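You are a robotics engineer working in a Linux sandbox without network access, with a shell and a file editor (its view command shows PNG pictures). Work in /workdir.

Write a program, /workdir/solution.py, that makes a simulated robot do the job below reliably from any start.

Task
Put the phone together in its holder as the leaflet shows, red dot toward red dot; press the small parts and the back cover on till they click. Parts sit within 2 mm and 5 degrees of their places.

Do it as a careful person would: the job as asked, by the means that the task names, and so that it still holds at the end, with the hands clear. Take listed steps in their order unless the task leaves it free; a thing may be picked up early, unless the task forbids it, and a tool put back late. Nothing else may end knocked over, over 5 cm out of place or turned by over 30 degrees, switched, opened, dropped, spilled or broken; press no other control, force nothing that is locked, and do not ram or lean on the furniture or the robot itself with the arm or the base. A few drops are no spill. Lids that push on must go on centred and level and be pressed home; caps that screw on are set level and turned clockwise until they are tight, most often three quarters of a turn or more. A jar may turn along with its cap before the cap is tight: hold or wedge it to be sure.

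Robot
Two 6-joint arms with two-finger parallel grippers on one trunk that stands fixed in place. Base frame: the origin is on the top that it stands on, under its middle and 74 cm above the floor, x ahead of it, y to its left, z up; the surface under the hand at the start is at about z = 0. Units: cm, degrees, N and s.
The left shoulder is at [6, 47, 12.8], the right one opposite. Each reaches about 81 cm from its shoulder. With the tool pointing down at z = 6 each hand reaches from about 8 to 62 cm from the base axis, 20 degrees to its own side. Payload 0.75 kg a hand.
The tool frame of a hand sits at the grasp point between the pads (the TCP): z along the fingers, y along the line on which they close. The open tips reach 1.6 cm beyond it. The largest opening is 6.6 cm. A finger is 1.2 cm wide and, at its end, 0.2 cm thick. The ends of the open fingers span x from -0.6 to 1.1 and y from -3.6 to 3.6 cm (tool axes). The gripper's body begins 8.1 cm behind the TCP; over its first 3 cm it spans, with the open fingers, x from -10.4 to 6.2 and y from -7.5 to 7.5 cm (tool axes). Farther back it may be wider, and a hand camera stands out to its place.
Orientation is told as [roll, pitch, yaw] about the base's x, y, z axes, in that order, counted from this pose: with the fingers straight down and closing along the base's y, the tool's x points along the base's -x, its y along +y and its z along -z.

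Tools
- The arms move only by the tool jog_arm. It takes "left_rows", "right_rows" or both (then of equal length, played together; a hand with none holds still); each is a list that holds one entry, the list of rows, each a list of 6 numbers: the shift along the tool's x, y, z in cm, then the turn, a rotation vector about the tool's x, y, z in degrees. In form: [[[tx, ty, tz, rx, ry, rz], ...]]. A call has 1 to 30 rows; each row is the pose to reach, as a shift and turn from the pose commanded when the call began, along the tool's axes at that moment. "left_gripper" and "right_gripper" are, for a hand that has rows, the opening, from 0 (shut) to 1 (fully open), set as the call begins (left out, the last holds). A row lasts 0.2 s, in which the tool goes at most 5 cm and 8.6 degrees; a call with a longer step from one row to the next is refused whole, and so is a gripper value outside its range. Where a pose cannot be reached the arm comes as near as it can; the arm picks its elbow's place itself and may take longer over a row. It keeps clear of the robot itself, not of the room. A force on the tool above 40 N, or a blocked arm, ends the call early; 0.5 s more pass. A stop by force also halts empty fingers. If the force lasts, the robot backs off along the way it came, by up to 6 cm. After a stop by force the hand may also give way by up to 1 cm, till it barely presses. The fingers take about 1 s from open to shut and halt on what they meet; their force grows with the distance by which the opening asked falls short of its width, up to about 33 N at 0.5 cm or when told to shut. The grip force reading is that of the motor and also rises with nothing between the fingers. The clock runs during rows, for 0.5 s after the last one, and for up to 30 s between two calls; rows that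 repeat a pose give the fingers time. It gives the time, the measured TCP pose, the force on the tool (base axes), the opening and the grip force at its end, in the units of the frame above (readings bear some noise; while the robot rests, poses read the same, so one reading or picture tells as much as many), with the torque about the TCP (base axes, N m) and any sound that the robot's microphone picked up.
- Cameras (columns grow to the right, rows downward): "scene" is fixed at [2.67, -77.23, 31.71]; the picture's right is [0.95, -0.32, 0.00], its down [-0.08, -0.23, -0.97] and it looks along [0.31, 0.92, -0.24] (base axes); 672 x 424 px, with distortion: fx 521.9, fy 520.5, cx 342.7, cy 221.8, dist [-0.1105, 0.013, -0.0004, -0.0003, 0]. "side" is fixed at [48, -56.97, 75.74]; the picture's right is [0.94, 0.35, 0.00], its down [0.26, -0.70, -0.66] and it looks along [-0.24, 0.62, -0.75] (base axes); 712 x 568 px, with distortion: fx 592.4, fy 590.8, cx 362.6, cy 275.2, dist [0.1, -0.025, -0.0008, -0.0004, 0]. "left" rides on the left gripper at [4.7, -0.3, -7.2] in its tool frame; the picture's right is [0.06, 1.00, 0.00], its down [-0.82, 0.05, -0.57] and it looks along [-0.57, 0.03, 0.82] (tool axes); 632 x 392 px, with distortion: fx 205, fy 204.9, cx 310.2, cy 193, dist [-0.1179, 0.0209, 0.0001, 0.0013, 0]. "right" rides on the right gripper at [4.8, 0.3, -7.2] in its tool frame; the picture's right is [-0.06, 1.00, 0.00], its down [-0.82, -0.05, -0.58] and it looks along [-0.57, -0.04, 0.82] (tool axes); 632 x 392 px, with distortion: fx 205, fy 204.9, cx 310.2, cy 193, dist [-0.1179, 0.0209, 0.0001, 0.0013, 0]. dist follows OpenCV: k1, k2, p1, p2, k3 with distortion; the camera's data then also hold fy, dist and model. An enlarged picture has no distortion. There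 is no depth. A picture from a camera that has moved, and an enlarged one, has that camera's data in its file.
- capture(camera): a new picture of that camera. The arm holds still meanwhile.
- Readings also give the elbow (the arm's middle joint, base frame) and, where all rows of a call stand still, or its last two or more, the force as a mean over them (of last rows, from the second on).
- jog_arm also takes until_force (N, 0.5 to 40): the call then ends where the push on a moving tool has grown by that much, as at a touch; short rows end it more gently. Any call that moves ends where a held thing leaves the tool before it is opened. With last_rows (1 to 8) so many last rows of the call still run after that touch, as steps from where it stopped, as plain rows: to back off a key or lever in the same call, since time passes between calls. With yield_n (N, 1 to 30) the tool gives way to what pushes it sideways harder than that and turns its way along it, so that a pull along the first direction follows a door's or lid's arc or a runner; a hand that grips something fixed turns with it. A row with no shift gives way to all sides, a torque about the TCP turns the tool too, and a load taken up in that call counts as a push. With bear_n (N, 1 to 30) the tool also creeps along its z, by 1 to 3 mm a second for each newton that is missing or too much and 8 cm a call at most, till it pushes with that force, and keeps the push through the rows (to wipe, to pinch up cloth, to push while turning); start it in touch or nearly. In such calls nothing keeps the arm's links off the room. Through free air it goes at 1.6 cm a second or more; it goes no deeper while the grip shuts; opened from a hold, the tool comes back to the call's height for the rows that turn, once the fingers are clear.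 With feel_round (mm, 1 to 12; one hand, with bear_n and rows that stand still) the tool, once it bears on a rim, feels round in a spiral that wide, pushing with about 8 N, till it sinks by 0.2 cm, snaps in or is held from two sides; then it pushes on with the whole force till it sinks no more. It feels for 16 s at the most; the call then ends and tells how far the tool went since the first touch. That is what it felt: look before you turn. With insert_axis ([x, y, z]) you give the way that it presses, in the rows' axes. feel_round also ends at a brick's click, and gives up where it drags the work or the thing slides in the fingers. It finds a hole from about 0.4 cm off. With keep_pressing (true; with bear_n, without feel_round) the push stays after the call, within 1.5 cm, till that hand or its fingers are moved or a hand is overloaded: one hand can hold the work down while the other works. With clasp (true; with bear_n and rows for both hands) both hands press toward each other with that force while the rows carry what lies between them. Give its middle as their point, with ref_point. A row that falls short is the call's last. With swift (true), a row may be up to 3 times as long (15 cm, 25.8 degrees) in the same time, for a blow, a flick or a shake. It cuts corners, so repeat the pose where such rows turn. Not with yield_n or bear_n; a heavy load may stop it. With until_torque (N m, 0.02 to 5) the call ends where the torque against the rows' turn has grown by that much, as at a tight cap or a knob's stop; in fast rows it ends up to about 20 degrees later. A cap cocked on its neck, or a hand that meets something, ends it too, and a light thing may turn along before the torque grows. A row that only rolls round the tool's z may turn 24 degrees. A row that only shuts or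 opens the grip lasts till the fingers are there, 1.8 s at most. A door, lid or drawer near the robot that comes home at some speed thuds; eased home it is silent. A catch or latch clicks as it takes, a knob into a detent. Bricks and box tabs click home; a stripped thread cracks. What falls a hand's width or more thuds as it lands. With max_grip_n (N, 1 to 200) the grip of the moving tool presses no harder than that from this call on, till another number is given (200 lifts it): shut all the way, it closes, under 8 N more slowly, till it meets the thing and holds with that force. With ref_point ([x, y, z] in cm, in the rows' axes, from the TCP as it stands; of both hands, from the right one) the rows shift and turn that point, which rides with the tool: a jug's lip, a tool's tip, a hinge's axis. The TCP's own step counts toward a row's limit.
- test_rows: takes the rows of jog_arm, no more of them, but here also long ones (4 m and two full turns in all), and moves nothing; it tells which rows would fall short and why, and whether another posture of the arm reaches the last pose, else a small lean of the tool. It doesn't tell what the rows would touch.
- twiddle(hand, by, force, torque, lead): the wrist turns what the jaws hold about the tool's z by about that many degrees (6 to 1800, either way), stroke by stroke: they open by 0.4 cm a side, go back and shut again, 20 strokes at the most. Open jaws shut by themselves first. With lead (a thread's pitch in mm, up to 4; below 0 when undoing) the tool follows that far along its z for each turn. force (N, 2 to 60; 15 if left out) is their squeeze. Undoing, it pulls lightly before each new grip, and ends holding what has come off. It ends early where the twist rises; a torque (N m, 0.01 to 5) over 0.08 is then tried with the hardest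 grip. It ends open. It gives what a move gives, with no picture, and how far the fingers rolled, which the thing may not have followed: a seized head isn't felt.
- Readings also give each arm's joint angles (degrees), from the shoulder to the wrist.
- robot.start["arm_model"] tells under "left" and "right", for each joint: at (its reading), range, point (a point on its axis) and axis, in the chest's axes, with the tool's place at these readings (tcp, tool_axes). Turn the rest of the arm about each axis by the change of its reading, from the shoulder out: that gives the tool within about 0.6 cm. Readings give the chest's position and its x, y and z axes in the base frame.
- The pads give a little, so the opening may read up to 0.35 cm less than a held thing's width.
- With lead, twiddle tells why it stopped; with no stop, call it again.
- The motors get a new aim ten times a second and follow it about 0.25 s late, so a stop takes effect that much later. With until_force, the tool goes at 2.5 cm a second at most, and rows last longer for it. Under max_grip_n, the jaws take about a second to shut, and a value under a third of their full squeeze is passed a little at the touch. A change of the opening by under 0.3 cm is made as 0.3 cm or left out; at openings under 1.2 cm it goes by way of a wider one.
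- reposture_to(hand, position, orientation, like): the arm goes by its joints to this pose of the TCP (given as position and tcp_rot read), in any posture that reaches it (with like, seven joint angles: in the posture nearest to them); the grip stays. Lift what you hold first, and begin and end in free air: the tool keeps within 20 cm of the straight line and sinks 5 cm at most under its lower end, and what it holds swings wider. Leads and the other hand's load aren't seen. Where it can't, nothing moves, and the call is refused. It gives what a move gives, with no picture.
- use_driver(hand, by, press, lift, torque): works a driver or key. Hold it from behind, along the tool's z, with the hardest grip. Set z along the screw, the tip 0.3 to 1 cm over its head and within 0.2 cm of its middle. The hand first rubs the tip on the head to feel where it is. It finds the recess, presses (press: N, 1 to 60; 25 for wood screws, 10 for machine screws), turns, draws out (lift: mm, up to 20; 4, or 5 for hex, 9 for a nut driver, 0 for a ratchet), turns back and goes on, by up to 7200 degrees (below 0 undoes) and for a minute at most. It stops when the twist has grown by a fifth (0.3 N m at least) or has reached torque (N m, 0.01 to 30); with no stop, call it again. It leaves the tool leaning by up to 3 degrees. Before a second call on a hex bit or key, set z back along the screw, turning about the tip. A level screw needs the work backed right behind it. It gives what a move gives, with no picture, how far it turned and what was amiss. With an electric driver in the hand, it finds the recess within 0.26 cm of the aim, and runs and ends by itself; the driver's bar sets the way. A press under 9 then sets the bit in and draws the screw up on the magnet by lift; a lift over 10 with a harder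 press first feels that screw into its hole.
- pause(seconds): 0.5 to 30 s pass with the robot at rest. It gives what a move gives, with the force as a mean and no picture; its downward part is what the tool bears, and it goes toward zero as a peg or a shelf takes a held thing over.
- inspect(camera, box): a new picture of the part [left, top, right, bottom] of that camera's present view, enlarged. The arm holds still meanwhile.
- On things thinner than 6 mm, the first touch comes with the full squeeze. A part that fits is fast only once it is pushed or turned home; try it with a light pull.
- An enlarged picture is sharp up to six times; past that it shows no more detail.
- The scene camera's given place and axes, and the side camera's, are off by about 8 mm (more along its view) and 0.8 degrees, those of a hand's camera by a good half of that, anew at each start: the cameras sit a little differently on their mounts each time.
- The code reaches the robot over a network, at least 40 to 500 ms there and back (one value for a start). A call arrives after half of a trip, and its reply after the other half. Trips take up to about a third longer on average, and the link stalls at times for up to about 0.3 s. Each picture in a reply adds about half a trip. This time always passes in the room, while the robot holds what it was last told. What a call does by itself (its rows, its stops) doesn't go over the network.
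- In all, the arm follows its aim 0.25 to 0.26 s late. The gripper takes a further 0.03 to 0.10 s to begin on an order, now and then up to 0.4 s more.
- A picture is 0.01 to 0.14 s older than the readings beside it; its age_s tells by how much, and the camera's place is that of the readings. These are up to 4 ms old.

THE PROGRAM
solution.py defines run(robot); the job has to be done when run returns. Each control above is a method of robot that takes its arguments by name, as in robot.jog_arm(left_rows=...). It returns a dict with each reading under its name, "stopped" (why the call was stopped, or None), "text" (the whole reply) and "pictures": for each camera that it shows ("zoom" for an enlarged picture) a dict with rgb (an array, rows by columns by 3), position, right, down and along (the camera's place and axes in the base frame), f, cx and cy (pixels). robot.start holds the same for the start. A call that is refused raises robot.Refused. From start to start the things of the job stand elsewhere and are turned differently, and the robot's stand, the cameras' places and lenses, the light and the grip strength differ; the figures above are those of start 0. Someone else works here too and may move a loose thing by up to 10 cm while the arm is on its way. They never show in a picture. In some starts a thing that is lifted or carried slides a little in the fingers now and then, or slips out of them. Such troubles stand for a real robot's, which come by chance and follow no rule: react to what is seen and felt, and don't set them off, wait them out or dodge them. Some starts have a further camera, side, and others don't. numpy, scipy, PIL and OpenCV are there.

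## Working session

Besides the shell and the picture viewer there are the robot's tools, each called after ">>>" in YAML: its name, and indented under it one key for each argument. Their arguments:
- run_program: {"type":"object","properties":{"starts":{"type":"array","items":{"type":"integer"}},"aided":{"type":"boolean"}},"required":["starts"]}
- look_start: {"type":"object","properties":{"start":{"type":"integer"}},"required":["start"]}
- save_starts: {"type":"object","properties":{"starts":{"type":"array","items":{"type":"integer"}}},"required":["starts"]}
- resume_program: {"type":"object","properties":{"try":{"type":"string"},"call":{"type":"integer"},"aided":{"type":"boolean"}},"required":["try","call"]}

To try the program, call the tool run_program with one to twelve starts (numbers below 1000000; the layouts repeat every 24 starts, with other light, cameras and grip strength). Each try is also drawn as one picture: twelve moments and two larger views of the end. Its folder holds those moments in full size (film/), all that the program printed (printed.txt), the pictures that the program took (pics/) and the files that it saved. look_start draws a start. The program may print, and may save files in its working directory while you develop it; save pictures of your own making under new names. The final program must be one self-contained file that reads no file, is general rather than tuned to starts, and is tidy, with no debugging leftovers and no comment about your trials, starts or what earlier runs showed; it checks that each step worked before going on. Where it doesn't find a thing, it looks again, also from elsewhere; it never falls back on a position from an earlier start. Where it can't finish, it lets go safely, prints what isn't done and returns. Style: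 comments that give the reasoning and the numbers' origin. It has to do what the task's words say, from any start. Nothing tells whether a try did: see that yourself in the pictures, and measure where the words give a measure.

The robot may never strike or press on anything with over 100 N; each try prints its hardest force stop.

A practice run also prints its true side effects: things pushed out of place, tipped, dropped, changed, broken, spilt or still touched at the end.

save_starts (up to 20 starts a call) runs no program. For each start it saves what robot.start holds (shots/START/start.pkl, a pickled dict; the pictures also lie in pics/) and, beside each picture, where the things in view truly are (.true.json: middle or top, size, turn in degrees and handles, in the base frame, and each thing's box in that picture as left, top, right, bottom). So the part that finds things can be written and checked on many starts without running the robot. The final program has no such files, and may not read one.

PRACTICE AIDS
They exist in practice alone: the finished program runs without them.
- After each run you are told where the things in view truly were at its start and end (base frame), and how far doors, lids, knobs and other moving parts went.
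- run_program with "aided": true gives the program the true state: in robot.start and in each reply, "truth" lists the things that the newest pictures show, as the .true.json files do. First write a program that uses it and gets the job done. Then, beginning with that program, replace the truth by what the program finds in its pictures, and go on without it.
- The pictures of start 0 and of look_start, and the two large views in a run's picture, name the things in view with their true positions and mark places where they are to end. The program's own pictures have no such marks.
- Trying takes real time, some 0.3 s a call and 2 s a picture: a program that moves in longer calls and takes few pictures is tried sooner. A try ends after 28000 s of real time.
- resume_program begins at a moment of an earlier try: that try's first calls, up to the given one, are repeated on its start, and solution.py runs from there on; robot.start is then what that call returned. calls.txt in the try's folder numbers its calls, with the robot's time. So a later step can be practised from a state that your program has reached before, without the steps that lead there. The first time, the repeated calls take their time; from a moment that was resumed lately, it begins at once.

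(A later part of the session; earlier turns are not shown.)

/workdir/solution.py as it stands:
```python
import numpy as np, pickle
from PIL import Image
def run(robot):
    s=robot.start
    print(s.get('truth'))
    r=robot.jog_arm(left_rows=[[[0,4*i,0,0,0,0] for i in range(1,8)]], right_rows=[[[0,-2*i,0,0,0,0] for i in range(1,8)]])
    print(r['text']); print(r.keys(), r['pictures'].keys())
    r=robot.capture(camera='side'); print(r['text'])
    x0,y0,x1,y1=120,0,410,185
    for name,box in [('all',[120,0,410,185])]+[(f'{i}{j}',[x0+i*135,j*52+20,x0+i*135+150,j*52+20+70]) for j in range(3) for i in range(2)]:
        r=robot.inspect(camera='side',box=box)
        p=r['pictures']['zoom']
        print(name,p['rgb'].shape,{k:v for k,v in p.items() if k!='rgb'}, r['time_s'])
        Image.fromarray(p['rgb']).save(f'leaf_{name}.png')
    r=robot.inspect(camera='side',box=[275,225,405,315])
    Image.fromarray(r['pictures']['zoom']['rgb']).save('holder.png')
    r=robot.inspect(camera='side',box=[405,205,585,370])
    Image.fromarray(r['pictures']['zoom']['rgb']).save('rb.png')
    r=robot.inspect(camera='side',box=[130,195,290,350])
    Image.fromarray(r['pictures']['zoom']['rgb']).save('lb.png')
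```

>>> run_program:
  starts: [2]
  aided: true

```text
start 2: the program crashed; ended at 2 s after 3 calls; force stops 0; side effects: none; picture: runs/004_start2/film.png
truly, at the start (base frame, cm): phone frame middle [26.2, 28.5, 1.8], turned -114.0 degrees; main board middle [38.0, 30.5, 1.5], turned -114.0 degrees; charging board middle [33.2, -15.9, 1.6], turned -115.0 degrees; phone battery middle [15.8, -29.3, 1.6], turned -115.0 degrees; large camera middle [35.0, 23.6, 1.6], turned -114.0 degrees; small camera middle [32.7, 18.4, 1.6], turned -114.0 degrees; loudspeaker middle [28.8, -19.8, 1.6], turned -115.0 degrees; vibration motor middle [33.1, -21.9, 1.6], turned -115.0 degrees; board shield middle [28.7, -31.5, 1.4], turned -115.0 degrees; connector strip middle [24.3, -29.5, 1.3], turned -115.0 degrees; back cover middle [21.6, -16.8, 1.5], turned -115.0 degrees; blue parts board middle [24.5, -23.8, 0.7], turned -115.0 degrees; leaflet middle [58.3, 12.4, 13.3], turned -95.0 degrees; blue parts board middle [31.0, 26.4, 0.7], turned -114.0 degrees
truly, at the end (base frame, cm): phone frame middle [26.2, 28.5, 1.8], turned -114.0 degrees; main board middle [38.0, 30.5, 1.5], turned -114.0 degrees; charging board middle [33.2, -15.9, 1.6], turned -115.0 degrees; phone battery middle [15.8, -29.3, 1.6], turned -115.0 degrees; large camera middle [35.0, 23.6, 1.6], turned -114.0 degrees; small camera middle [32.7, 18.4, 1.6], turned -114.0 degrees; loudspeaker middle [28.8, -19.8, 1.6], turned -115.0 degrees; vibration motor middle [33.1, -21.9, 1.6], turned -115.0 degrees; board shield middle [28.7, -31.5, 1.4], turned -115.0 degrees; connector strip middle [24.3, -29.5, 1.3], turned -115.0 degrees; back cover middle [21.6, -16.8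, 1.5], turned -115.0 degrees; blue parts board middle [31.0, 26.4, 0.7], turned -114.0 degrees; blue parts board middle [24.5, -23.8, 0.7], turned -115.0 degrees; leaflet middle [58.3, 12.4, 13.3], turned -95.0 degrees
115.0, 'tilt': 0, 'foot_top_z': [1.3, 1.5]}, {'name': 'connector strip', 'centre': [24.3, -29.5, 1.3], 'size': [8.7, 1.0, 0.3], 'yaw': -115.0, 'tilt': 0, 'foot_top_z': [1.2, 1.5]}, {'name': 'back cover', 'centre': [21.6, -16.8, 1.5], 'size': [14.0, 6.4, 0.3], 'yaw': -115.0, 'tilt': 0, 'foot_top_z': [1.3, 1.6]}, {'name': 'blue parts board', 'centre': [24.5, -23.8, 0.7], 'size': [27.0, 20.0, 1.4], 'yaw': -115.0, 'tilt': 0, 'foot_top_z': [0.0, 1.4]}, {'name': 'leaflet', 'centre': [58.3, 12.4, 13.3], 'size': [42.0, 19.3, 26.5], 'yaw': -95.0, 'tilt': 0, 'foot_top_z': [0.0, 26.5]}, {'name': 'blue parts board', 'centre': [31.0, 26.4, 0.7], 'size': [21.0, 20.0, 1.4], 'yaw': -114.0, 'tilt': 0, 'foot_top_z': [0.0, 1.4]}]
time_s: 2.0
left_position: [34.73, 34.87, 21.72]
left_tcp_rot: [0.3, 1.1, -0.2]
left_contact_force: [3.0, -1.0, 0.8]
left_torque: [-0.03, 0.04, 0.06]
left_opening: 6.6
left_gripper_force: 0.0
left_joint angles: [22.8, -8.2, 0.0, 101.3, 0.1, 88.0, 22.6]
left_elbow: [7.49, 46.42, 43.31]
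right_position: [36.01, -35.18, 21.61]
right_tcp_rot: [-0.5, 1.3, 0.2]
right_contact_force: [2.4, 2.1, 1.3]
right_torque: [0.02, 0.04, -0.01]
right_opening: 6.6
right_gripper_force: 0.1
right_joint angles: [21.5, -6.0, 0.0, 99.2, 0.1, 88.2, 21.2]
right_elbow: [8.6, -46.01, 43.29]
left joints allow a turn about the tool's z of: [190.0, -150.0]
right joints allow a turn about the tool's z of: [150.0, -190.0]
chest position: [0.01, -0.0, 12.81]
chest axes: [[1.0, 0.0, 0.0], [0.0, 1.0, 0.0], [0.0, 0.0, 1.0]]
dict_keys(['stopped', 'text', 'time_s', 'left_position', 'left_tcp_rot', 'left_contact_force', 'left_torque', 'left_opening', 'left_gripper_force', 'left_joint angles', 'left_elbow', 'right_position', 'right_tcp_rot', 'right_contact_force', 'right_torque', 'right_opening', 'right_gripper_force', 'right_joint angles', 'right_elbow', "left joints allow a turn about the tool's z of", "right joints allow a turn about the tool's z of", 'chest position', 'chest axes', 'truth', 'pictures']) dict_keys([])
taken
Traceback (most recent call last):
  File "solution.py", line 13, in run
    print(name,p['rgb'].shape,{k:v for k,v in p.items() if k!='rgb'}, r['time_s'])
                                                                      ~^^^^^^^^^^
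KeyError: 'time_s'
```

```bash
cd /workdir; sed -i "s/, r\['time_s'\])/)/; s/print(s.get('truth'))//" solution.py
```

```text
(no output)
```

>>> run_program:
  starts: [2]

```text
start 2: the program ran to its end; ended at 5 s after 12 calls; force stops 0; side effects: none; picture: runs/005_start2/film.png
truly, at the start (base frame, cm): phone frame middle [26.2, 28.5, 1.8], turned -114.0 degrees; main board middle [38.0, 30.5, 1.5], turned -114.0 degrees; charging board middle [33.2, -15.9, 1.6], turned -115.0 degrees; phone battery middle [15.8, -29.3, 1.6], turned -115.0 degrees; large camera middle [35.0, 23.6, 1.6], turned -114.0 degrees; small camera middle [32.7, 18.4, 1.6], turned -114.0 degrees; loudspeaker middle [28.8, -19.8, 1.6], turned -115.0 degrees; vibration motor middle [33.1, -21.9, 1.6], turned -115.0 degrees; board shield middle [28.7, -31.5, 1.4], turned -115.0 degrees; connector strip middle [24.3, -29.5, 1.3], turned -115.0 degrees; back cover middle [21.6, -16.8, 1.5], turned -115.0 degrees; blue parts board middle [24.5, -23.8, 0.7], turned -115.0 degrees; leaflet middle [58.3, 12.4, 13.3], turned -95.0 degrees; blue parts board middle [31.0, 26.4, 0.7], turned -114.0 degrees
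truly, at the end (base frame, cm): phone frame middle [26.2, 28.5, 1.8], turned -114.0 degrees; main board middle [38.0, 30.5, 1.5], turned -114.0 degrees; charging board middle [33.2, -15.9, 1.6], turned -115.0 degrees; phone battery middle [15.8, -29.3, 1.6], turned -115.0 degrees; large camera middle [35.0, 23.6, 1.6], turned -114.0 degrees; small camera middle [32.7, 18.4, 1.6], turned -114.0 degrees; loudspeaker middle [28.8, -19.8, 1.6], turned -115.0 degrees; vibration motor middle [33.1, -21.9, 1.6], turned -115.0 degrees; board shield middle [28.7, -31.5, 1.4], turned -115.0 degrees; connector strip middle [24.3, -29.5, 1.3], turned -115.0 degrees; back cover middle [21.6, -16.8, 1.5], turned -115.0 degrees; blue parts board middle [31.0, 26.4, 0.7], turned -114.0 degrees; blue parts board middle [24.5, -23.8, 0.7], turned -115.0 degrees; leaflet middle [58.3, 12.4, 13.3], turned -95.0 degrees
eft joints allow a turn about the tool's z of: [190.0, -150.0]
right joints allow a turn about the tool's z of: [150.0, -190.0]
chest position: [0.01, -0.0, 12.81]
chest axes: [[1.0, 0.0, 0.0], [0.0, 1.0, 0.0], [0.0, 0.0, 1.0]]
dict_keys(['stopped', 'text', 'time_s', 'left_position', 'left_tcp_rot', 'left_contact_force', 'left_torque', 'left_opening', 'left_gripper_force', 'left_joint angles', 'left_elbow', 'right_position', 'right_tcp_rot', 'right_contact_force', 'right_torque', 'right_opening', 'right_gripper_force', 'right_joint angles', 'right_elbow', "left joints allow a turn about the tool's z of", "right joints allow a turn about the tool's z of", 'chest position', 'chest axes', 'pictures']) dict_keys([])
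taken
all (571, 712, 3) {'position': array([ -8.86,   1.97, 131.67]), 'right': array([-0.0868, -0.9962,  0.    ]), 'down': array([-0.9587,  0.0835, -0.2717]), 'along': array([ 0.2707, -0.0236, -0.9624]), 'f': 1909.4, 'cx': 594.5, 'cy': 722.6, 'age_s': 0.074}
00 (571, 712, 3) {'position': array([ -8.86,   1.97, 131.67]), 'right': array([-0.0868, -0.9962,  0.    ]), 'down': array([-0.9587,  0.0835, -0.2717]), 'along': array([ 0.2707, -0.0236, -0.9624]), 'f': 3720.1, 'cx': 1153.4, 'cy': 1336.7, 'age_s': 0.107}
10 (571, 712, 3) {'position': array([ -8.86,   1.97, 131.67]), 'right': array([-0.0868, -0.9962,  0.    ]), 'down': array([-0.9587,  0.0835, -0.2717]), 'along': array([ 0.2707, -0.0236, -0.9624]), 'f': 3683.3, 'cx': 510.2, 'cy': 1330.3, 'age_s': 0.094}
01 (571, 712, 3) {'position': array([ -8.86,   1.97, 131.67]), 'right': array([-0.0868, -0.9962,  0.    ]), 'down': array([-0.9587,  0.0835, -0.2717]), 'along': array([ 0.2707, -0.0236, -0.9624]), 'f': 3711.9, 'cx': 1153.9, 'cy': 1089.3, 'age_s': 0.081}
11 (571, 712, 3) {'position': array([ -8.86,   1.97, 131.67]), 'right': array([-0.0868, -0.9962,  0.    ]), 'down': array([-0.9587,  0.0835, -0.2717]), 'along': array([ 0.2707, -0.0236, -0.9624]), 'f': 3673.2, 'cx': 510.4, 'cy': 1083.9, 'age_s': 0.115}
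02 (571, 712, 3) {'position': array([ -8.86,   1.97, 131.67]), 'right': array([-0.0868, -0.9962,  0.    ]), 'down': array([-0.9587,  0.0835, -0.2717]), 'along': array([ 0.2707, -0.0236, -0.9624]), 'f': 3709.9, 'cx': 1155.3, 'cy': 842.0, 'age_s': 0.082}
12 (571, 712, 3) {'position': array([ -8.86,   1.97, 131.67]), 'right': array([-0.0868, -0.9962,  0.    ]), 'down': array([-0.9587,  0.0835, -0.2717]), 'along': array([ 0.2707, -0.0236, -0.9624]), 'f': 3667.2, 'cx': 510.3, 'cy': 837.5, 'age_s': 0.059}
```

```bash
cd /workdir; ls -R runs/005_start2; cat runs/005_start2/calls.txt; ls
```

```text
runs/005_start2:
calls.txt
film
film.png
holder.png
lb.png
leaf_00.png
leaf_01.png
leaf_02.png
leaf_10.png
leaf_11.png
leaf_12.png
leaf_all.png
pics
printed.txt
rb.png
solution.py

runs/005_start2/film:
00_0s.png
01_0s.png
02_0s.png
03_0s.png
04_0s.png
05_0s.png
06_5s.png
07_5s.png
08_5s.png
09_5s.png
10_5s.png
11_5s.png

runs/005_start2/pics:
000_left.json
000_left.png
000_right.json
000_right.png
000_scene.json
000_scene.png
000_side.json
000_side.png
002_side.json
002_side.png
003_zoom.json
003_zoom.png
004_zoom.json
004_zoom.png
005_zoom.json
005_zoom.png
006_zoom.json
006_zoom.png
007_zoom.json
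007_zoom.png
008_zoom.json
008_zoom.png
009_zoom.json
009_zoom.png
010_zoom.json
010_zoom.png
011_zoom.json
011_zoom.png
012_zoom.json
012_zoom.png
1 2.0 s jog_arm
2 2.0 s capture
3 2.1 s inspect
4 2.4 s inspect
5 2.7 s inspect
6 3.0 s inspect
7 3.4 s inspect
8 3.6 s inspect
9 4.0 s inspect
10 4.3 s inspect
11 4.6 s inspect
12 5.0 s inspect
dev
pics
runs
shots
solution.py
start0
```

View /workdir/runs/005_start2/leaf_all.png

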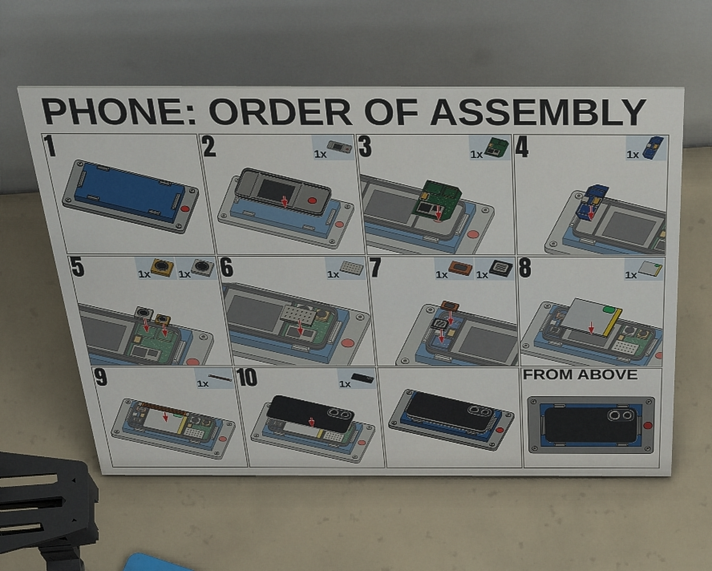

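View /workdir/runs/005_start2/holder.png

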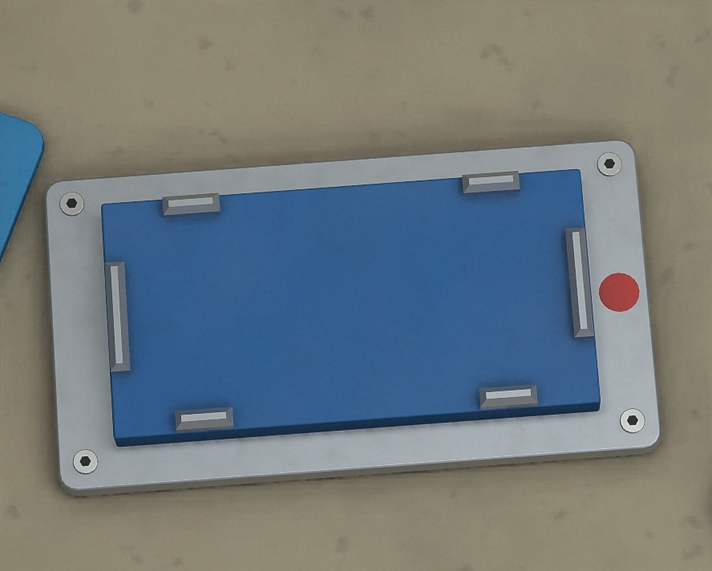

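View /workdir/runs/005_start2/rb.png

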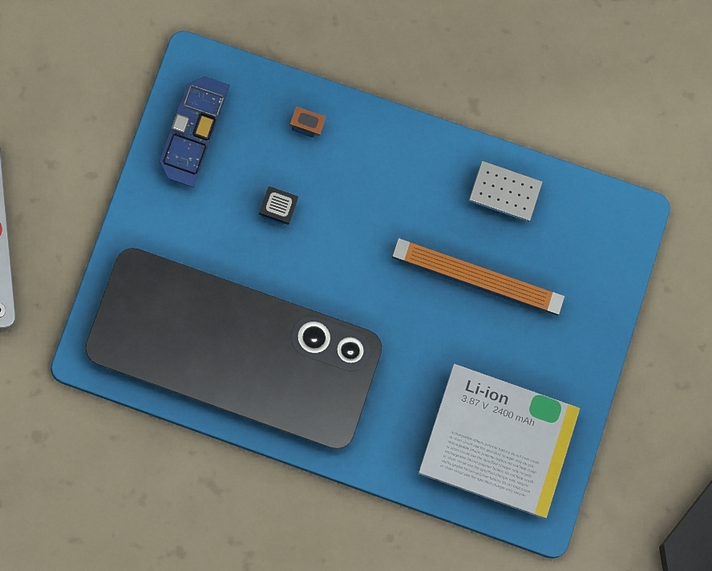

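View /workdir/runs/005_start2/lb.png

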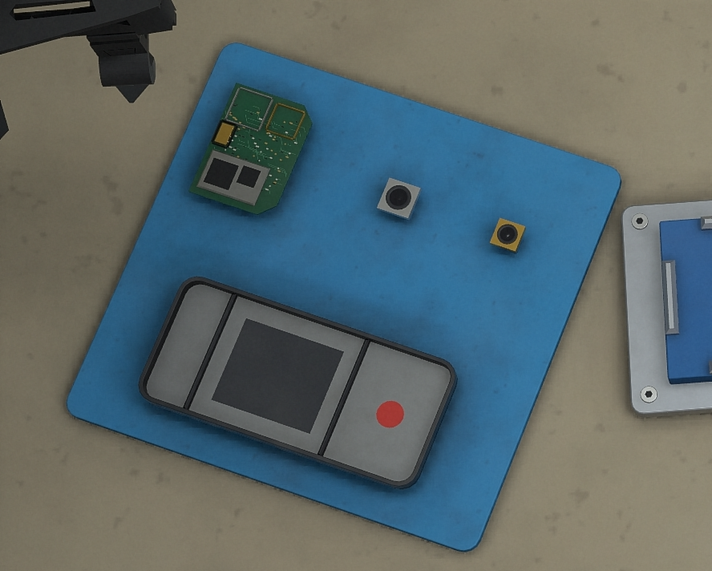

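```bash
cd /workdir; python3 -c "
from PIL import Image; import numpy as np
R=[np.hstack([np.array(Image.open(f'runs/005_start2/leaf_{i}{j}.png'))[130:440] for i in range(2)]) for j in range(3)]
Image.fromarray(np.vstack(R)).resize((1424*4//3,930*4//3),Image.LANCZOS).save('dev/leaf.png')"
```

```text
(no output)
```

View /workdir/dev/leaf.png

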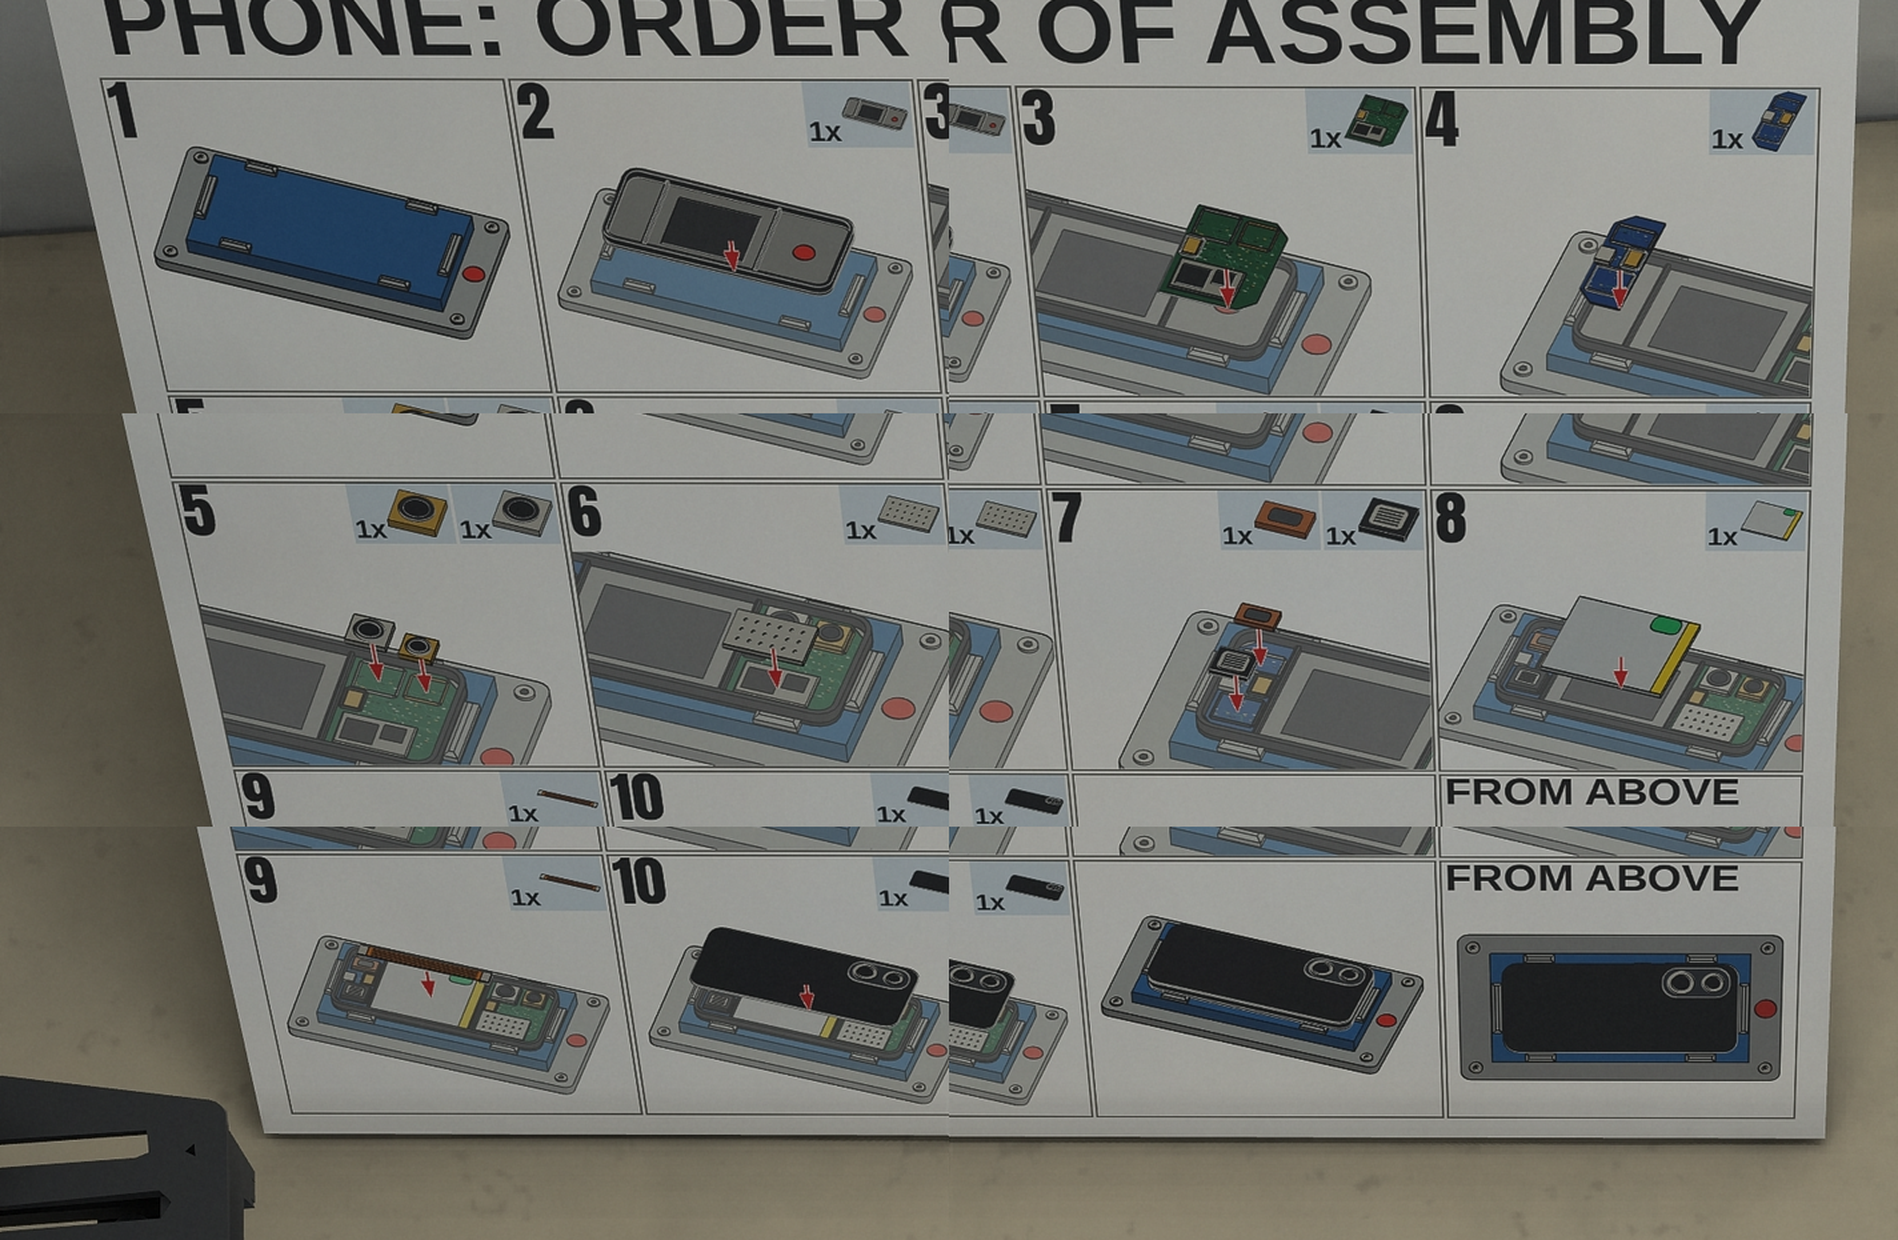

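View /workdir/runs/005_start2/film.png

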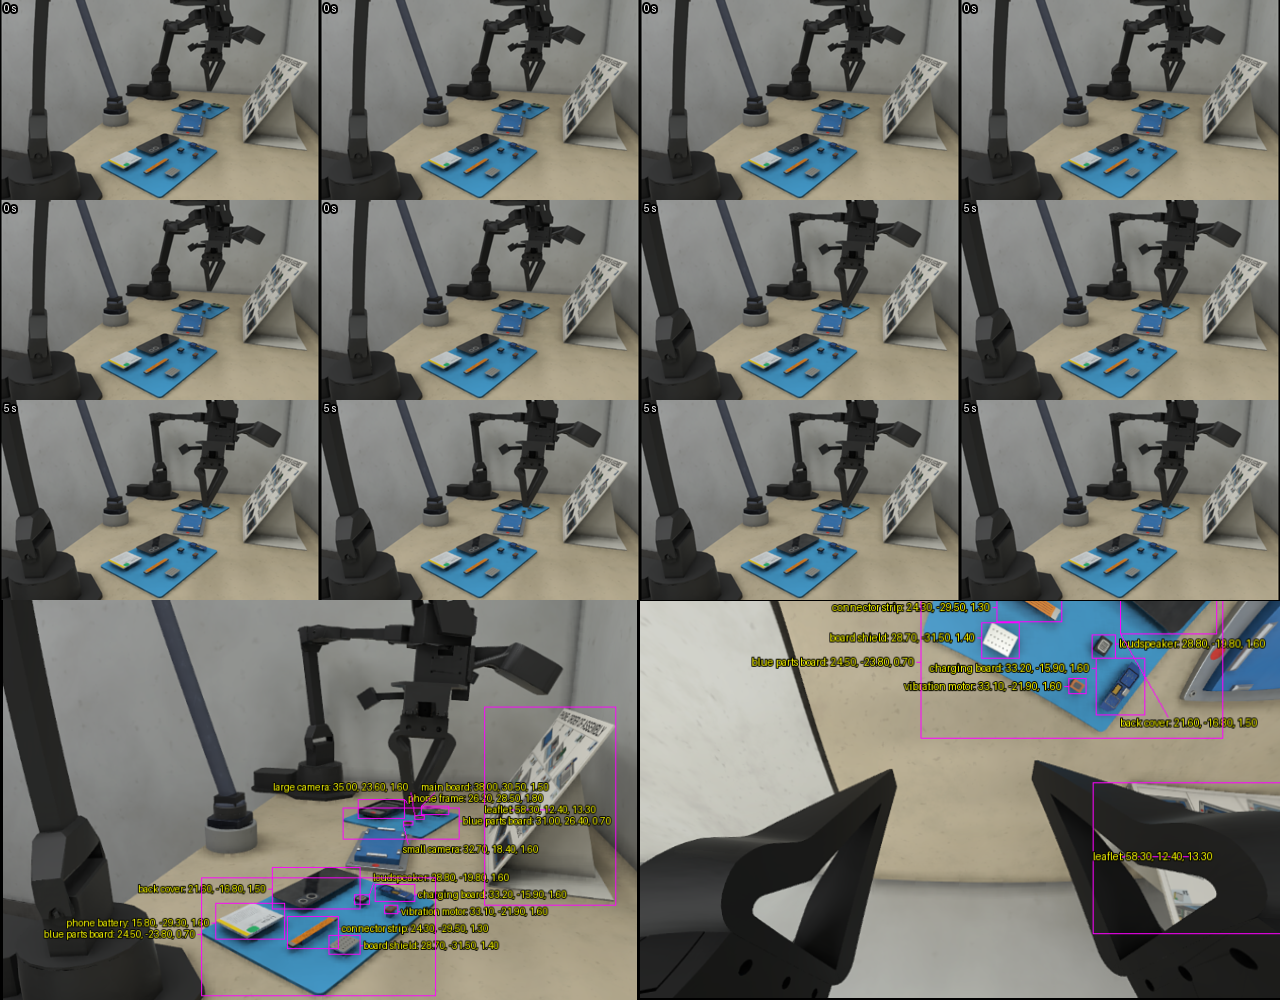

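```bash
cd /workdir; python3 - <<'E'
import pickle, json, glob, numpy as np
for s in range(24):
    d=pickle.load(open(f'shots/{s}/start.pkl','rb'))
    th={}
    for f in glob.glob(f'shots/{s}/pics/*.true.json'):
        for t in json.load(open(f))['things']:
            th[t['name']+(str(int(t['size'][0])) if 'blue' in t['name'] else '')]=t
    out=[]
    for b,names in (('blue parts board21',['phone frame','main board','large camera','small camera']),('blue parts board27',['charging board','loudspeaker','vibration motor','board shield','connector strip','phone battery','back cover'])):
        B=th[b]; a=np.radians(B['yaw']); R=np.array([[np.cos(a),np.sin(a)],[-np.sin(a),np.cos(a)]])
        out.append(f"{B['centre'][:2]} {B['yaw']}")
        if s<5:
          for n in names:
            out.append(f"{np.round(R@(np.array(th[n]['centre'][:2])-B['centre'][:2]),1)}{th[n]['yaw']-B['yaw']:.0f}")
    p=d['pictures']
    print(s,' '.join(out), th['leaflet']['centre'][:2], th['leaflet']['yaw'], [(p[c]['f'],p[c]['cx'],p[c]['rgb'].shape[:2]) for c in ('left','right')], p['scene']['position'])
E
```

```text
0 [33.2, 30.4] -79.0 [ 0.1 -5.2]0 [-6.5  4.7]0 [1.  4.8]0 [6.6 4.7]0 [30.3, -21.4] -84.0 [-10.8   4.7]0 [-5.4  2.3]0 [-5.4  7.1]0 [5.3 7. ]0 [5.2 2.2]0 [ 8.6 -5.6]0 [-5.2 -5.6]0 [62.0, 4.0] -87.0 [(205.0, 310.2, (392, 632)), (205.0, 310.2, (392, 632))] [  2.67 -77.23  31.71]
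1 [24.0, 27.4] -57.0 [-0.  -5.2]0 [-6.7  4.8]0 [1.  4.8]0 [6.6 4.8]0 [33.8, -28.4] -101.0 [-10.9   4.5]0 [-5.4  2.1]0 [-5.4  7. ]0 [5.2 7. ]0 [5.2 2.2]0 [ 8.7 -5.5]0 [-5.1 -5.7]0 [61.9, -7.0] -86.0 [(205.0, 310.2, (392, 632)), (205.0, 310.2, (392, 632))] [ -12.45 -113.65   48.68]
2 [31.0, 26.4] -114.0 [ 0.  -5.2]0 [-6.6  4.7]0 [0.9 4.8]0 [6.6 4.8]0 [24.5, -23.8] -115.0 [-10.8   4.5]0 [-5.4  2.2]0 [-5.4  7. ]0 [5.2 7.1]0 [5.3 2.2]0 [ 8.7 -5.6]0 [-5.1 -5.6]0 [58.3, 12.4] -95.0 [(205.0, 310.2, (392, 632)), (205.0, 310.2, (392, 632))] [ 37.24 -79.71  32.64]
3 [33.7, 27.2] -73.0 [ 0.  -5.1]0 [-6.6  4.8]0 [1.  4.8]0 [6.6 4.9]0 [35.6, -31.5] -99.0 [-10.8   4.5]0 [-5.4  2.2]0 [-5.5  6.9]0 [5.2 7. ]0 [5.2 2.2]0 [ 8.7 -5.5]0 [-5.2 -5.7]0 [59.8, -0.5] -91.0 [(205.0, 310.2, (392, 632)), (205.0, 310.2, (392, 632))] [  3.31 -84.42  41.28]
4 [23.8, 26.1] -72.0 [ 0.  -5.2]0 [-6.5  4.9]0 [1.  4.8]0 [6.6 4.8]0 [28.0, -28.3] -102.0 [-10.9   4.5]0 [-5.5  2.2]0 [-5.5  7. ]0 [5.2 7. ]0 [5.2 2.2]0 [ 8.6 -5.5]0 [-5.1 -5.6]0 [57.8, -11.7] -100.0 [(205.0, 310.2, (392, 632)), (205.0, 310.2, (392, 632))] [-42.28 -46.06  52.96]
5 [27.9, 25.7] -90.0 [16.9, -22.5] -108.0 [52.9, -9.7] -83.0 [(205.0, 310.2, (392, 632)), (205.0, 310.2, (392, 632))] [ 25.09 -79.7   46.24]
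6 [31.8, 28.1] -103.0 [28.8, -27.7] -61.0 [55.7, 4.7] -89.0 [(205.0, 310.2, (392, 632)), (205.0, 310.2, (392, 632))] [  3.66 -84.09  44.68]
7 [24.2, 26.0] -102.0 [33.1, -26.1] -88.0 [56.5, -11.6] -87.0 [(205.0, 310.2, (392, 632)), (205.0, 310.2, (392, 632))] [ 11.57 -82.02  46.63]
8 [26.0, 25.5] -115.0 [29.5, -26.0] -79.0 [55.5, 7.1] -88.0 [(205.0, 310.2, (392, 632)), (205.0, 310.2, (392, 632))] [-8.69 -0.32 64.37]
9 [27.6, 28.4] -114.0 [28.8, -24.3] -82.0 [54.5, -2.1] -85.0 [(205.0, 310.2, (392, 632)), (205.0, 310.2, (392, 632))] [ 17.42 -84.13  31.95]
10 [25.3, 31.3] -72.0 [17.4, -22.0] -91.0 [44.4, -5.1] -92.0 [(205.0, 310.2, (392, 632)), (205.0, 310.2, (392, 632))] [-23.18 -66.4   50.03]
11 [32.5, 25.2] -81.0 [32.3, -29.9] -76.0 [58.2, 0.8] -95.0 [(205.0, 310.2, (392, 632)), (205.0, 310.2, (392, 632))] [  39.22 -123.93   40.18]
12 [27.7, 30.4] -83.0 [31.8, -17.8] -75.0 [60.5, 17.1] -88.0 [(205.0, 310.2, (392, 632)), (205.0, 310.2, (392, 632))] [ 15.38 -76.17  42.17]
13 [22.3, 23.3] -107.0 [29.0, -28.9] -85.0 [56.2, 9.7] -90.0 [(205.0, 310.2, (392, 632)), (205.0, 310.2, (392, 632))] [  5.35 -84.41  47.98]
14 [27.3, 22.5] -65.0 [33.9, -29.1] -81.0 [59.3, -2.2] -95.0 [(205.0, 310.2, (392, 632)), (205.0, 310.2, (392, 632))] [ 43.42 -86.87  35.52]
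15 [34.1, 21.4] -84.0 [31.0, -28.6] -74.0 [60.9, 5.2] -86.0 [(205.0, 310.2, (392, 632)), (205.0, 310.2, (392, 632))] [  6.42 -84.52  42.3 ]
16 [28.5, 35.8] -93.0 [24.8, -19.0] -103.0 [54.3, 15.3] -84.0 [(205.0, 310.2, (392, 632)), (205.0, 310.2, (392, 632))] [ 25.67 -74.72  43.66]
17 [24.2, 21.3] -110.0 [23.4, -24.6] -99.0 [51.4, -0.7] -84.0 [(205.0, 310.2, (392, 632)), (205.0, 310.2, (392, 632))] [  5.54 -79.07  43.57]
18 [28.3, 34.7] -124.0 [23.7, -17.1] -108.0 [56.1, 9.9] -88.0 [(205.0, 310.2, (392, 632)), (205.0, 310.2, (392, 632))] [ 23.02 -69.83  48.93]
19 [21.2, 21.9] -129.0 [29.3, -30.6] -71.0 [58.0, -6.9] -80.0 [(205.0, 310.2, (392, 632)), (205.0, 310.2, (392, 632))] [  6.05 -89.66  38.8 ]
20 [25.7, 23.9] -96.0 [31.7, -26.0] -100.0 [59.0, -3.3] -89.0 [(205.0, 310.2, (392, 632)), (205.0, 310.2, (392, 632))] [ 26.44 -84.71  33.68]
21 [29.9, 22.4] -67.0 [28.3, -30.3] -96.0 [60.9, -9.6] -89.0 [(205.0, 310.2, (392, 632)), (205.0, 310.2, (392, 632))] [ 24.35 -86.83  40.06]
22 [34.0, 32.1] -88.0 [23.7, -19.5] -78.0 [60.2, -4.1] -90.0 [(205.0, 310.2, (392, 632)), (205.0, 310.2, (392, 632))] [  3.49 -76.46  39.95]
23 [29.9, 22.6] -82.0 [34.3, -24.7] -84.0 [60.1, -2.6] -82.0 [(205.0, 310.2, (392, 632)), (205.0, 310.2, (392, 632))] [ 14.55 -83.17  36.04]
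```

```bash
cd /workdir; cat > dev/lib0.py <<'E'
import numpy as np, pickle, time
from PIL import Image
from scipy.spatial.transform import Rotation as Rot
R0=np.diag([-1.,1,-1])
def rpy2R(r): return Rot.from_euler('xyz',r,degrees=True).as_matrix()@R0
def R2rpy(R): return Rot.from_matrix(R@R0).as_euler('xyz',degrees=True)
def T_(p,R):
    T=np.eye(4);T[:3,:3]=R;T[:3,3]=p;return T
def pose(p,r): return T_(p,rpy2R(r))
inv=np.linalg.inv
class Bot:
    def __init__(s,robot):
        s.r=robot; s.last=robot.start; s.log=[]; s.pics=[]
        s.cmd={}
        for h in('left','right'):
            s.cmd[h]=pose(np.array(s.last[h+'_position'])+[0,0,.5],[0,0,0])
    def meas(s,h): return pose(s.last[h+'_position'],s.last[h+'_tcp_rot'])
    def rows(s,h,Ts):
        C=inv(s.cmd[h]); out=[]
        for T in Ts:
            D=C@T; out.append([float(x) for x in np.r_[D[:3,3],Rot.from_matrix(D[:3,:3]).as_rotvec(degrees=True)]])
        return out
    def play(s,h,Ts,grip=None,**kw):
        if grip is not None: kw[h+'_gripper']=grip
        kw[h+'_rows']=[s.rows(h,Ts)]
        s.last=s.r.jog_arm(**kw); s.cmd[h]=Ts[-1]
        s.log.append(dict(h=h,cmd=Ts[-1],kw=kw,r={k:v for k,v in s.last.items() if k!='pictures'}))
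        if s.last['stopped']: print('STOPPED',s.last['stopped'])
        return s.last
    def path(s,A,B,step=3,astep=7):
        rv=Rot.from_matrix(A[:3,:3].T@B[:3,:3]).as_rotvec()
        n=int(max(1,np.ceil(np.linalg.norm(B[:3,3]-A[:3,3])/step),np.ceil(np.degrees(np.linalg.norm(rv))/astep)))
        return [T_(A[:3,3]+(B[:3,3]-A[:3,3])*i/n,A[:3,:3]@Rot.from_rotvec(rv*i/n).as_matrix()) for i in range(1,n+1)]
    def go(s,h,T,grip=None,hold=1,step=3,**kw):
        P=s.path(s.cmd[h],T,step)+[T]*hold
        for i in range(0,len(P),30): r=s.play(h,P[i:i+30],grip,**kw)
        return r
    def shot(s,cam,box=None,tag=''):
        r=s.r.capture(camera=cam) if box is None else s.r.inspect(camera=cam,box=[int(b) for b in box])
        p=dict(r['pictures'][cam if box is None else 'zoom']); p['cam']=cam;p['box']=box;p['tag']=tag
        p['read']={k:v for k,v in s.last.items() if k not in('pictures','text','arm_model')}
        p['truth']=r.get('truth'); p['ncall']=len(s.log)
        s.pics.append(p); return p
    def save(s): pickle.dump(dict(log=s.log,pics=s.pics,start={k:v for k,v in s.r.start.items() if k!='pictures'}),open('data.pkl','wb'))
E
cat > dev/e1.py <<'E'
def run(robot):
    b=Bot(robot)
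    tr={t['name']:t for t in robot.start['truth']}
    print(robot.test_rows(left_rows=[[[0,0,100,0,0,0]]])['text'])
    b.go('right',pose([30,-35,22],[0,0,0]))
    # holder ~ (31,4)
    def views(h,c,name,yaws,z=7,dx=0,grip=1):
        for yaw in yaws:
            T=pose([c[0],c[1],z],[0,0,yaw])
            b.go(h,T,grip)
            print(name,yaw,b.last[h+'_position'],b.last[h+'_tcp_rot'])
            b.shot(h,None,f'{name}_{yaw}')
            b.shot(h,[158,10,474,206],f'{name}_{yaw}_z2')
            b.shot(h,[237,70,395,168],f'{name}_{yaw}_z4')
    b.go('left',pose([31,4,14],[0,0,0]))
    views('left',[31,4],'holder',[0,-90,-170],z=8)
    b.go('left',pose([28,28,12],[0,0,-80]))
    views('left',tr['phone frame']['centre'],'frame',[-79,11],z=7)
    views('left',tr['main board']['centre'],'main',[11,-79],z=6)
    views('left',tr['large camera']['centre'],'lcam',[11],z=6)
    views('left',tr['small camera']['centre'],'scam',[11],z=6)
    b.go('left',pose([30,35,22],[0,0,0]))
    for n in ['charging board','loudspeaker','vibration motor','board shield','connector strip','phone battery','back cover']:
        views('right',tr[n]['centre'],n.split()[-1] if n!='charging board' else 'charge',[6],z=6)
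    b.go('right',pose([30,-35,22],[0,0,0]))
    for box in ([300,280,460,380],[370,320,510,400],[370,280,450,330],[280,205,390,285]): b.shot('scene',box,'scene')
    b.save()
E
cat dev/lib0.py dev/e1.py > solution.py
```

```text
(no output)
```

>>> run_program:
  starts: [0]
  aided: true

```text
start 0: the program ran to its end; ended at 65 s after 74 calls; force stops 0; side effects: none; picture: runs/006_start0/film.png
truly, at the start (base frame, cm): phone frame middle [28.1, 29.3, 1.8], turned -79.0 degrees; main board middle [36.6, 37.7, 1.5], turned -79.0 degrees; charging board middle [33.8, -10.2, 1.6], turned -84.0 degrees; phone battery middle [25.6, -30.5, 1.6], turned -84.0 degrees; large camera middle [38.1, 30.3, 1.6], turned -79.0 degrees; small camera middle [39.1, 24.8, 1.6], turned -79.0 degrees; loudspeaker middle [32.0, -15.8, 1.6], turned -84.0 degrees; vibration motor middle [36.8, -15.3, 1.6], turned -84.0 degrees; board shield middle [37.8, -25.9, 1.4], turned -84.0 degrees; connector strip middle [33.0, -26.3, 1.3], turned -84.0 degrees; back cover middle [24.2, -16.8, 1.5], turned -84.0 degrees; blue parts board middle [30.3, -21.4, 0.7], turned -84.0 degrees; blue parts board middle [33.2, 30.4, 0.7], turned -79.0 degrees; leaflet middle [62.0, 4.0, 13.3], turned -87.0 degrees
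truly, at the end (base frame, cm): phone frame middle [28.1, 29.3, 1.8], turned -79.0 degrees; main board middle [36.6, 37.7, 1.5], turned -79.0 degrees; charging board middle [33.8, -10.2, 1.6], turned -84.0 degrees; phone battery middle [25.6, -30.5, 1.6], turned -84.0 degrees; large camera middle [38.1, 30.3, 1.6], turned -79.0 degrees; small camera middle [39.1, 24.8, 1.6], turned -79.0 degrees; loudspeaker middle [32.0, -15.8, 1.6], turned -84.0 degrees; vibration motor middle [36.8, -15.3, 1.6], turned -84.0 degrees; board shield middle [37.8, -25.9, 1.4], turned -84.0 degrees; connector strip middle [33.0, -26.3, 1.3], turned -84.0 degrees; back cover middle [24.2, -16.8, 1.5], turned -84.0 degrees; blue parts board middle [33.2, 30.4, 0.7], turned -79.0 degrees; blue parts board middle [30.3, -21.4, 0.7], turned -84.0 degrees
left hand would fall short: row 1 (row 1: joint 2 at its end (1 is at the shoulder); short by 47.8 cm and 0.0 degrees; no clear posture reaches the last pose from here)
holder 0 [31.16, 4.18, 8.03] [0.6, 0.3, -0.5]
holder -90 [31.09, 4.29, 7.54] [-0.4, 0.9, -89.6]
holder -170 [30.96, 4.22, 7.49] [-0.9, -0.5, -169.8]
frame -79 [28.03, 29.33, 7.51] [-0.2, 0.1, -79.5]
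frame 11 [28.04, 29.42, 7.1] [0.4, 0.3, 10.4]
main 11 [36.07, 37.92, 6.04] [0.6, 0.9, 10.6]
main -79 [36.32, 37.83, 5.87] [-0.7, 0.4, -78.7]
lcam 11 [37.69, 30.65, 5.75] [0.8, 1.0, 10.9]
scam 11 [38.64, 25.29, 5.54] [0.9, 1.0, 10.7]
charge 6 [33.64, -10.48, 5.49] [-1.0, 1.0, 6.2]
loudspeaker 6 [31.85, -15.6, 5.09] [-1.1, 1.2, 6.2]
motor 6 [36.22, -15.58, 5.46] [-0.7, 1.0, 6.2]
shield 6 [37.69, -25.8, 5.24] [-0.6, 1.4, 6.1]
strip 6 [33.05, -26.57, 5.43] [-0.6, 1.2, 6.1]
battery 6 [26.04, -30.71, 5.91] [-0.4, 0.8, 6.1]
cover 6 [24.14, -17.55, 5.72] [-0.8, 0.7, 6.2]
```

```bash
cd /workdir; cat > dev/mont.py <<'E'
import pickle,sys,numpy as np,cv2
from PIL import Image
def mont(ims,cols,out,labels=None,scale=1):
    h=max(i.shape[0] for i in ims); w=max(i.shape[1] for i in ims)
    rows=-(-len(ims)//cols); M=np.zeros((rows*h,cols*w,3),np.uint8)
    for k,im in enumerate(ims):
        im=np.ascontiguousarray(im).copy()
        if labels: cv2.putText(im,str(labels[k]),(4,im.shape[0]-6),0,0.55,(255,255,0),1,cv2.LINE_AA)
        M[k//cols*h:k//cols*h+im.shape[0],k%cols*w:k%cols*w+im.shape[1]]=im
    if scale!=1: M=cv2.resize(M,None,fx=scale,fy=scale,interpolation=cv2.INTER_AREA if scale<1 else cv2.INTER_CUBIC)
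    Image.fromarray(M).save(out)
if __name__=='__main__':
    d=pickle.load(open(sys.argv[1]+'/data.pkl','rb')); idx=eval('list('+sys.argv[2]+')')
    mont([d['pics'][i]['rgb'] for i in idx],int(sys.argv[3]),'dev/m.png',[f"{i} {d['pics'][i]['tag']}" for i in idx],float(sys.argv[4]) if len(sys.argv)>4 else 1)
E
python3 dev/mont.py runs/006_start0 "range(0,12)" 3
```

```text
(no output)
```

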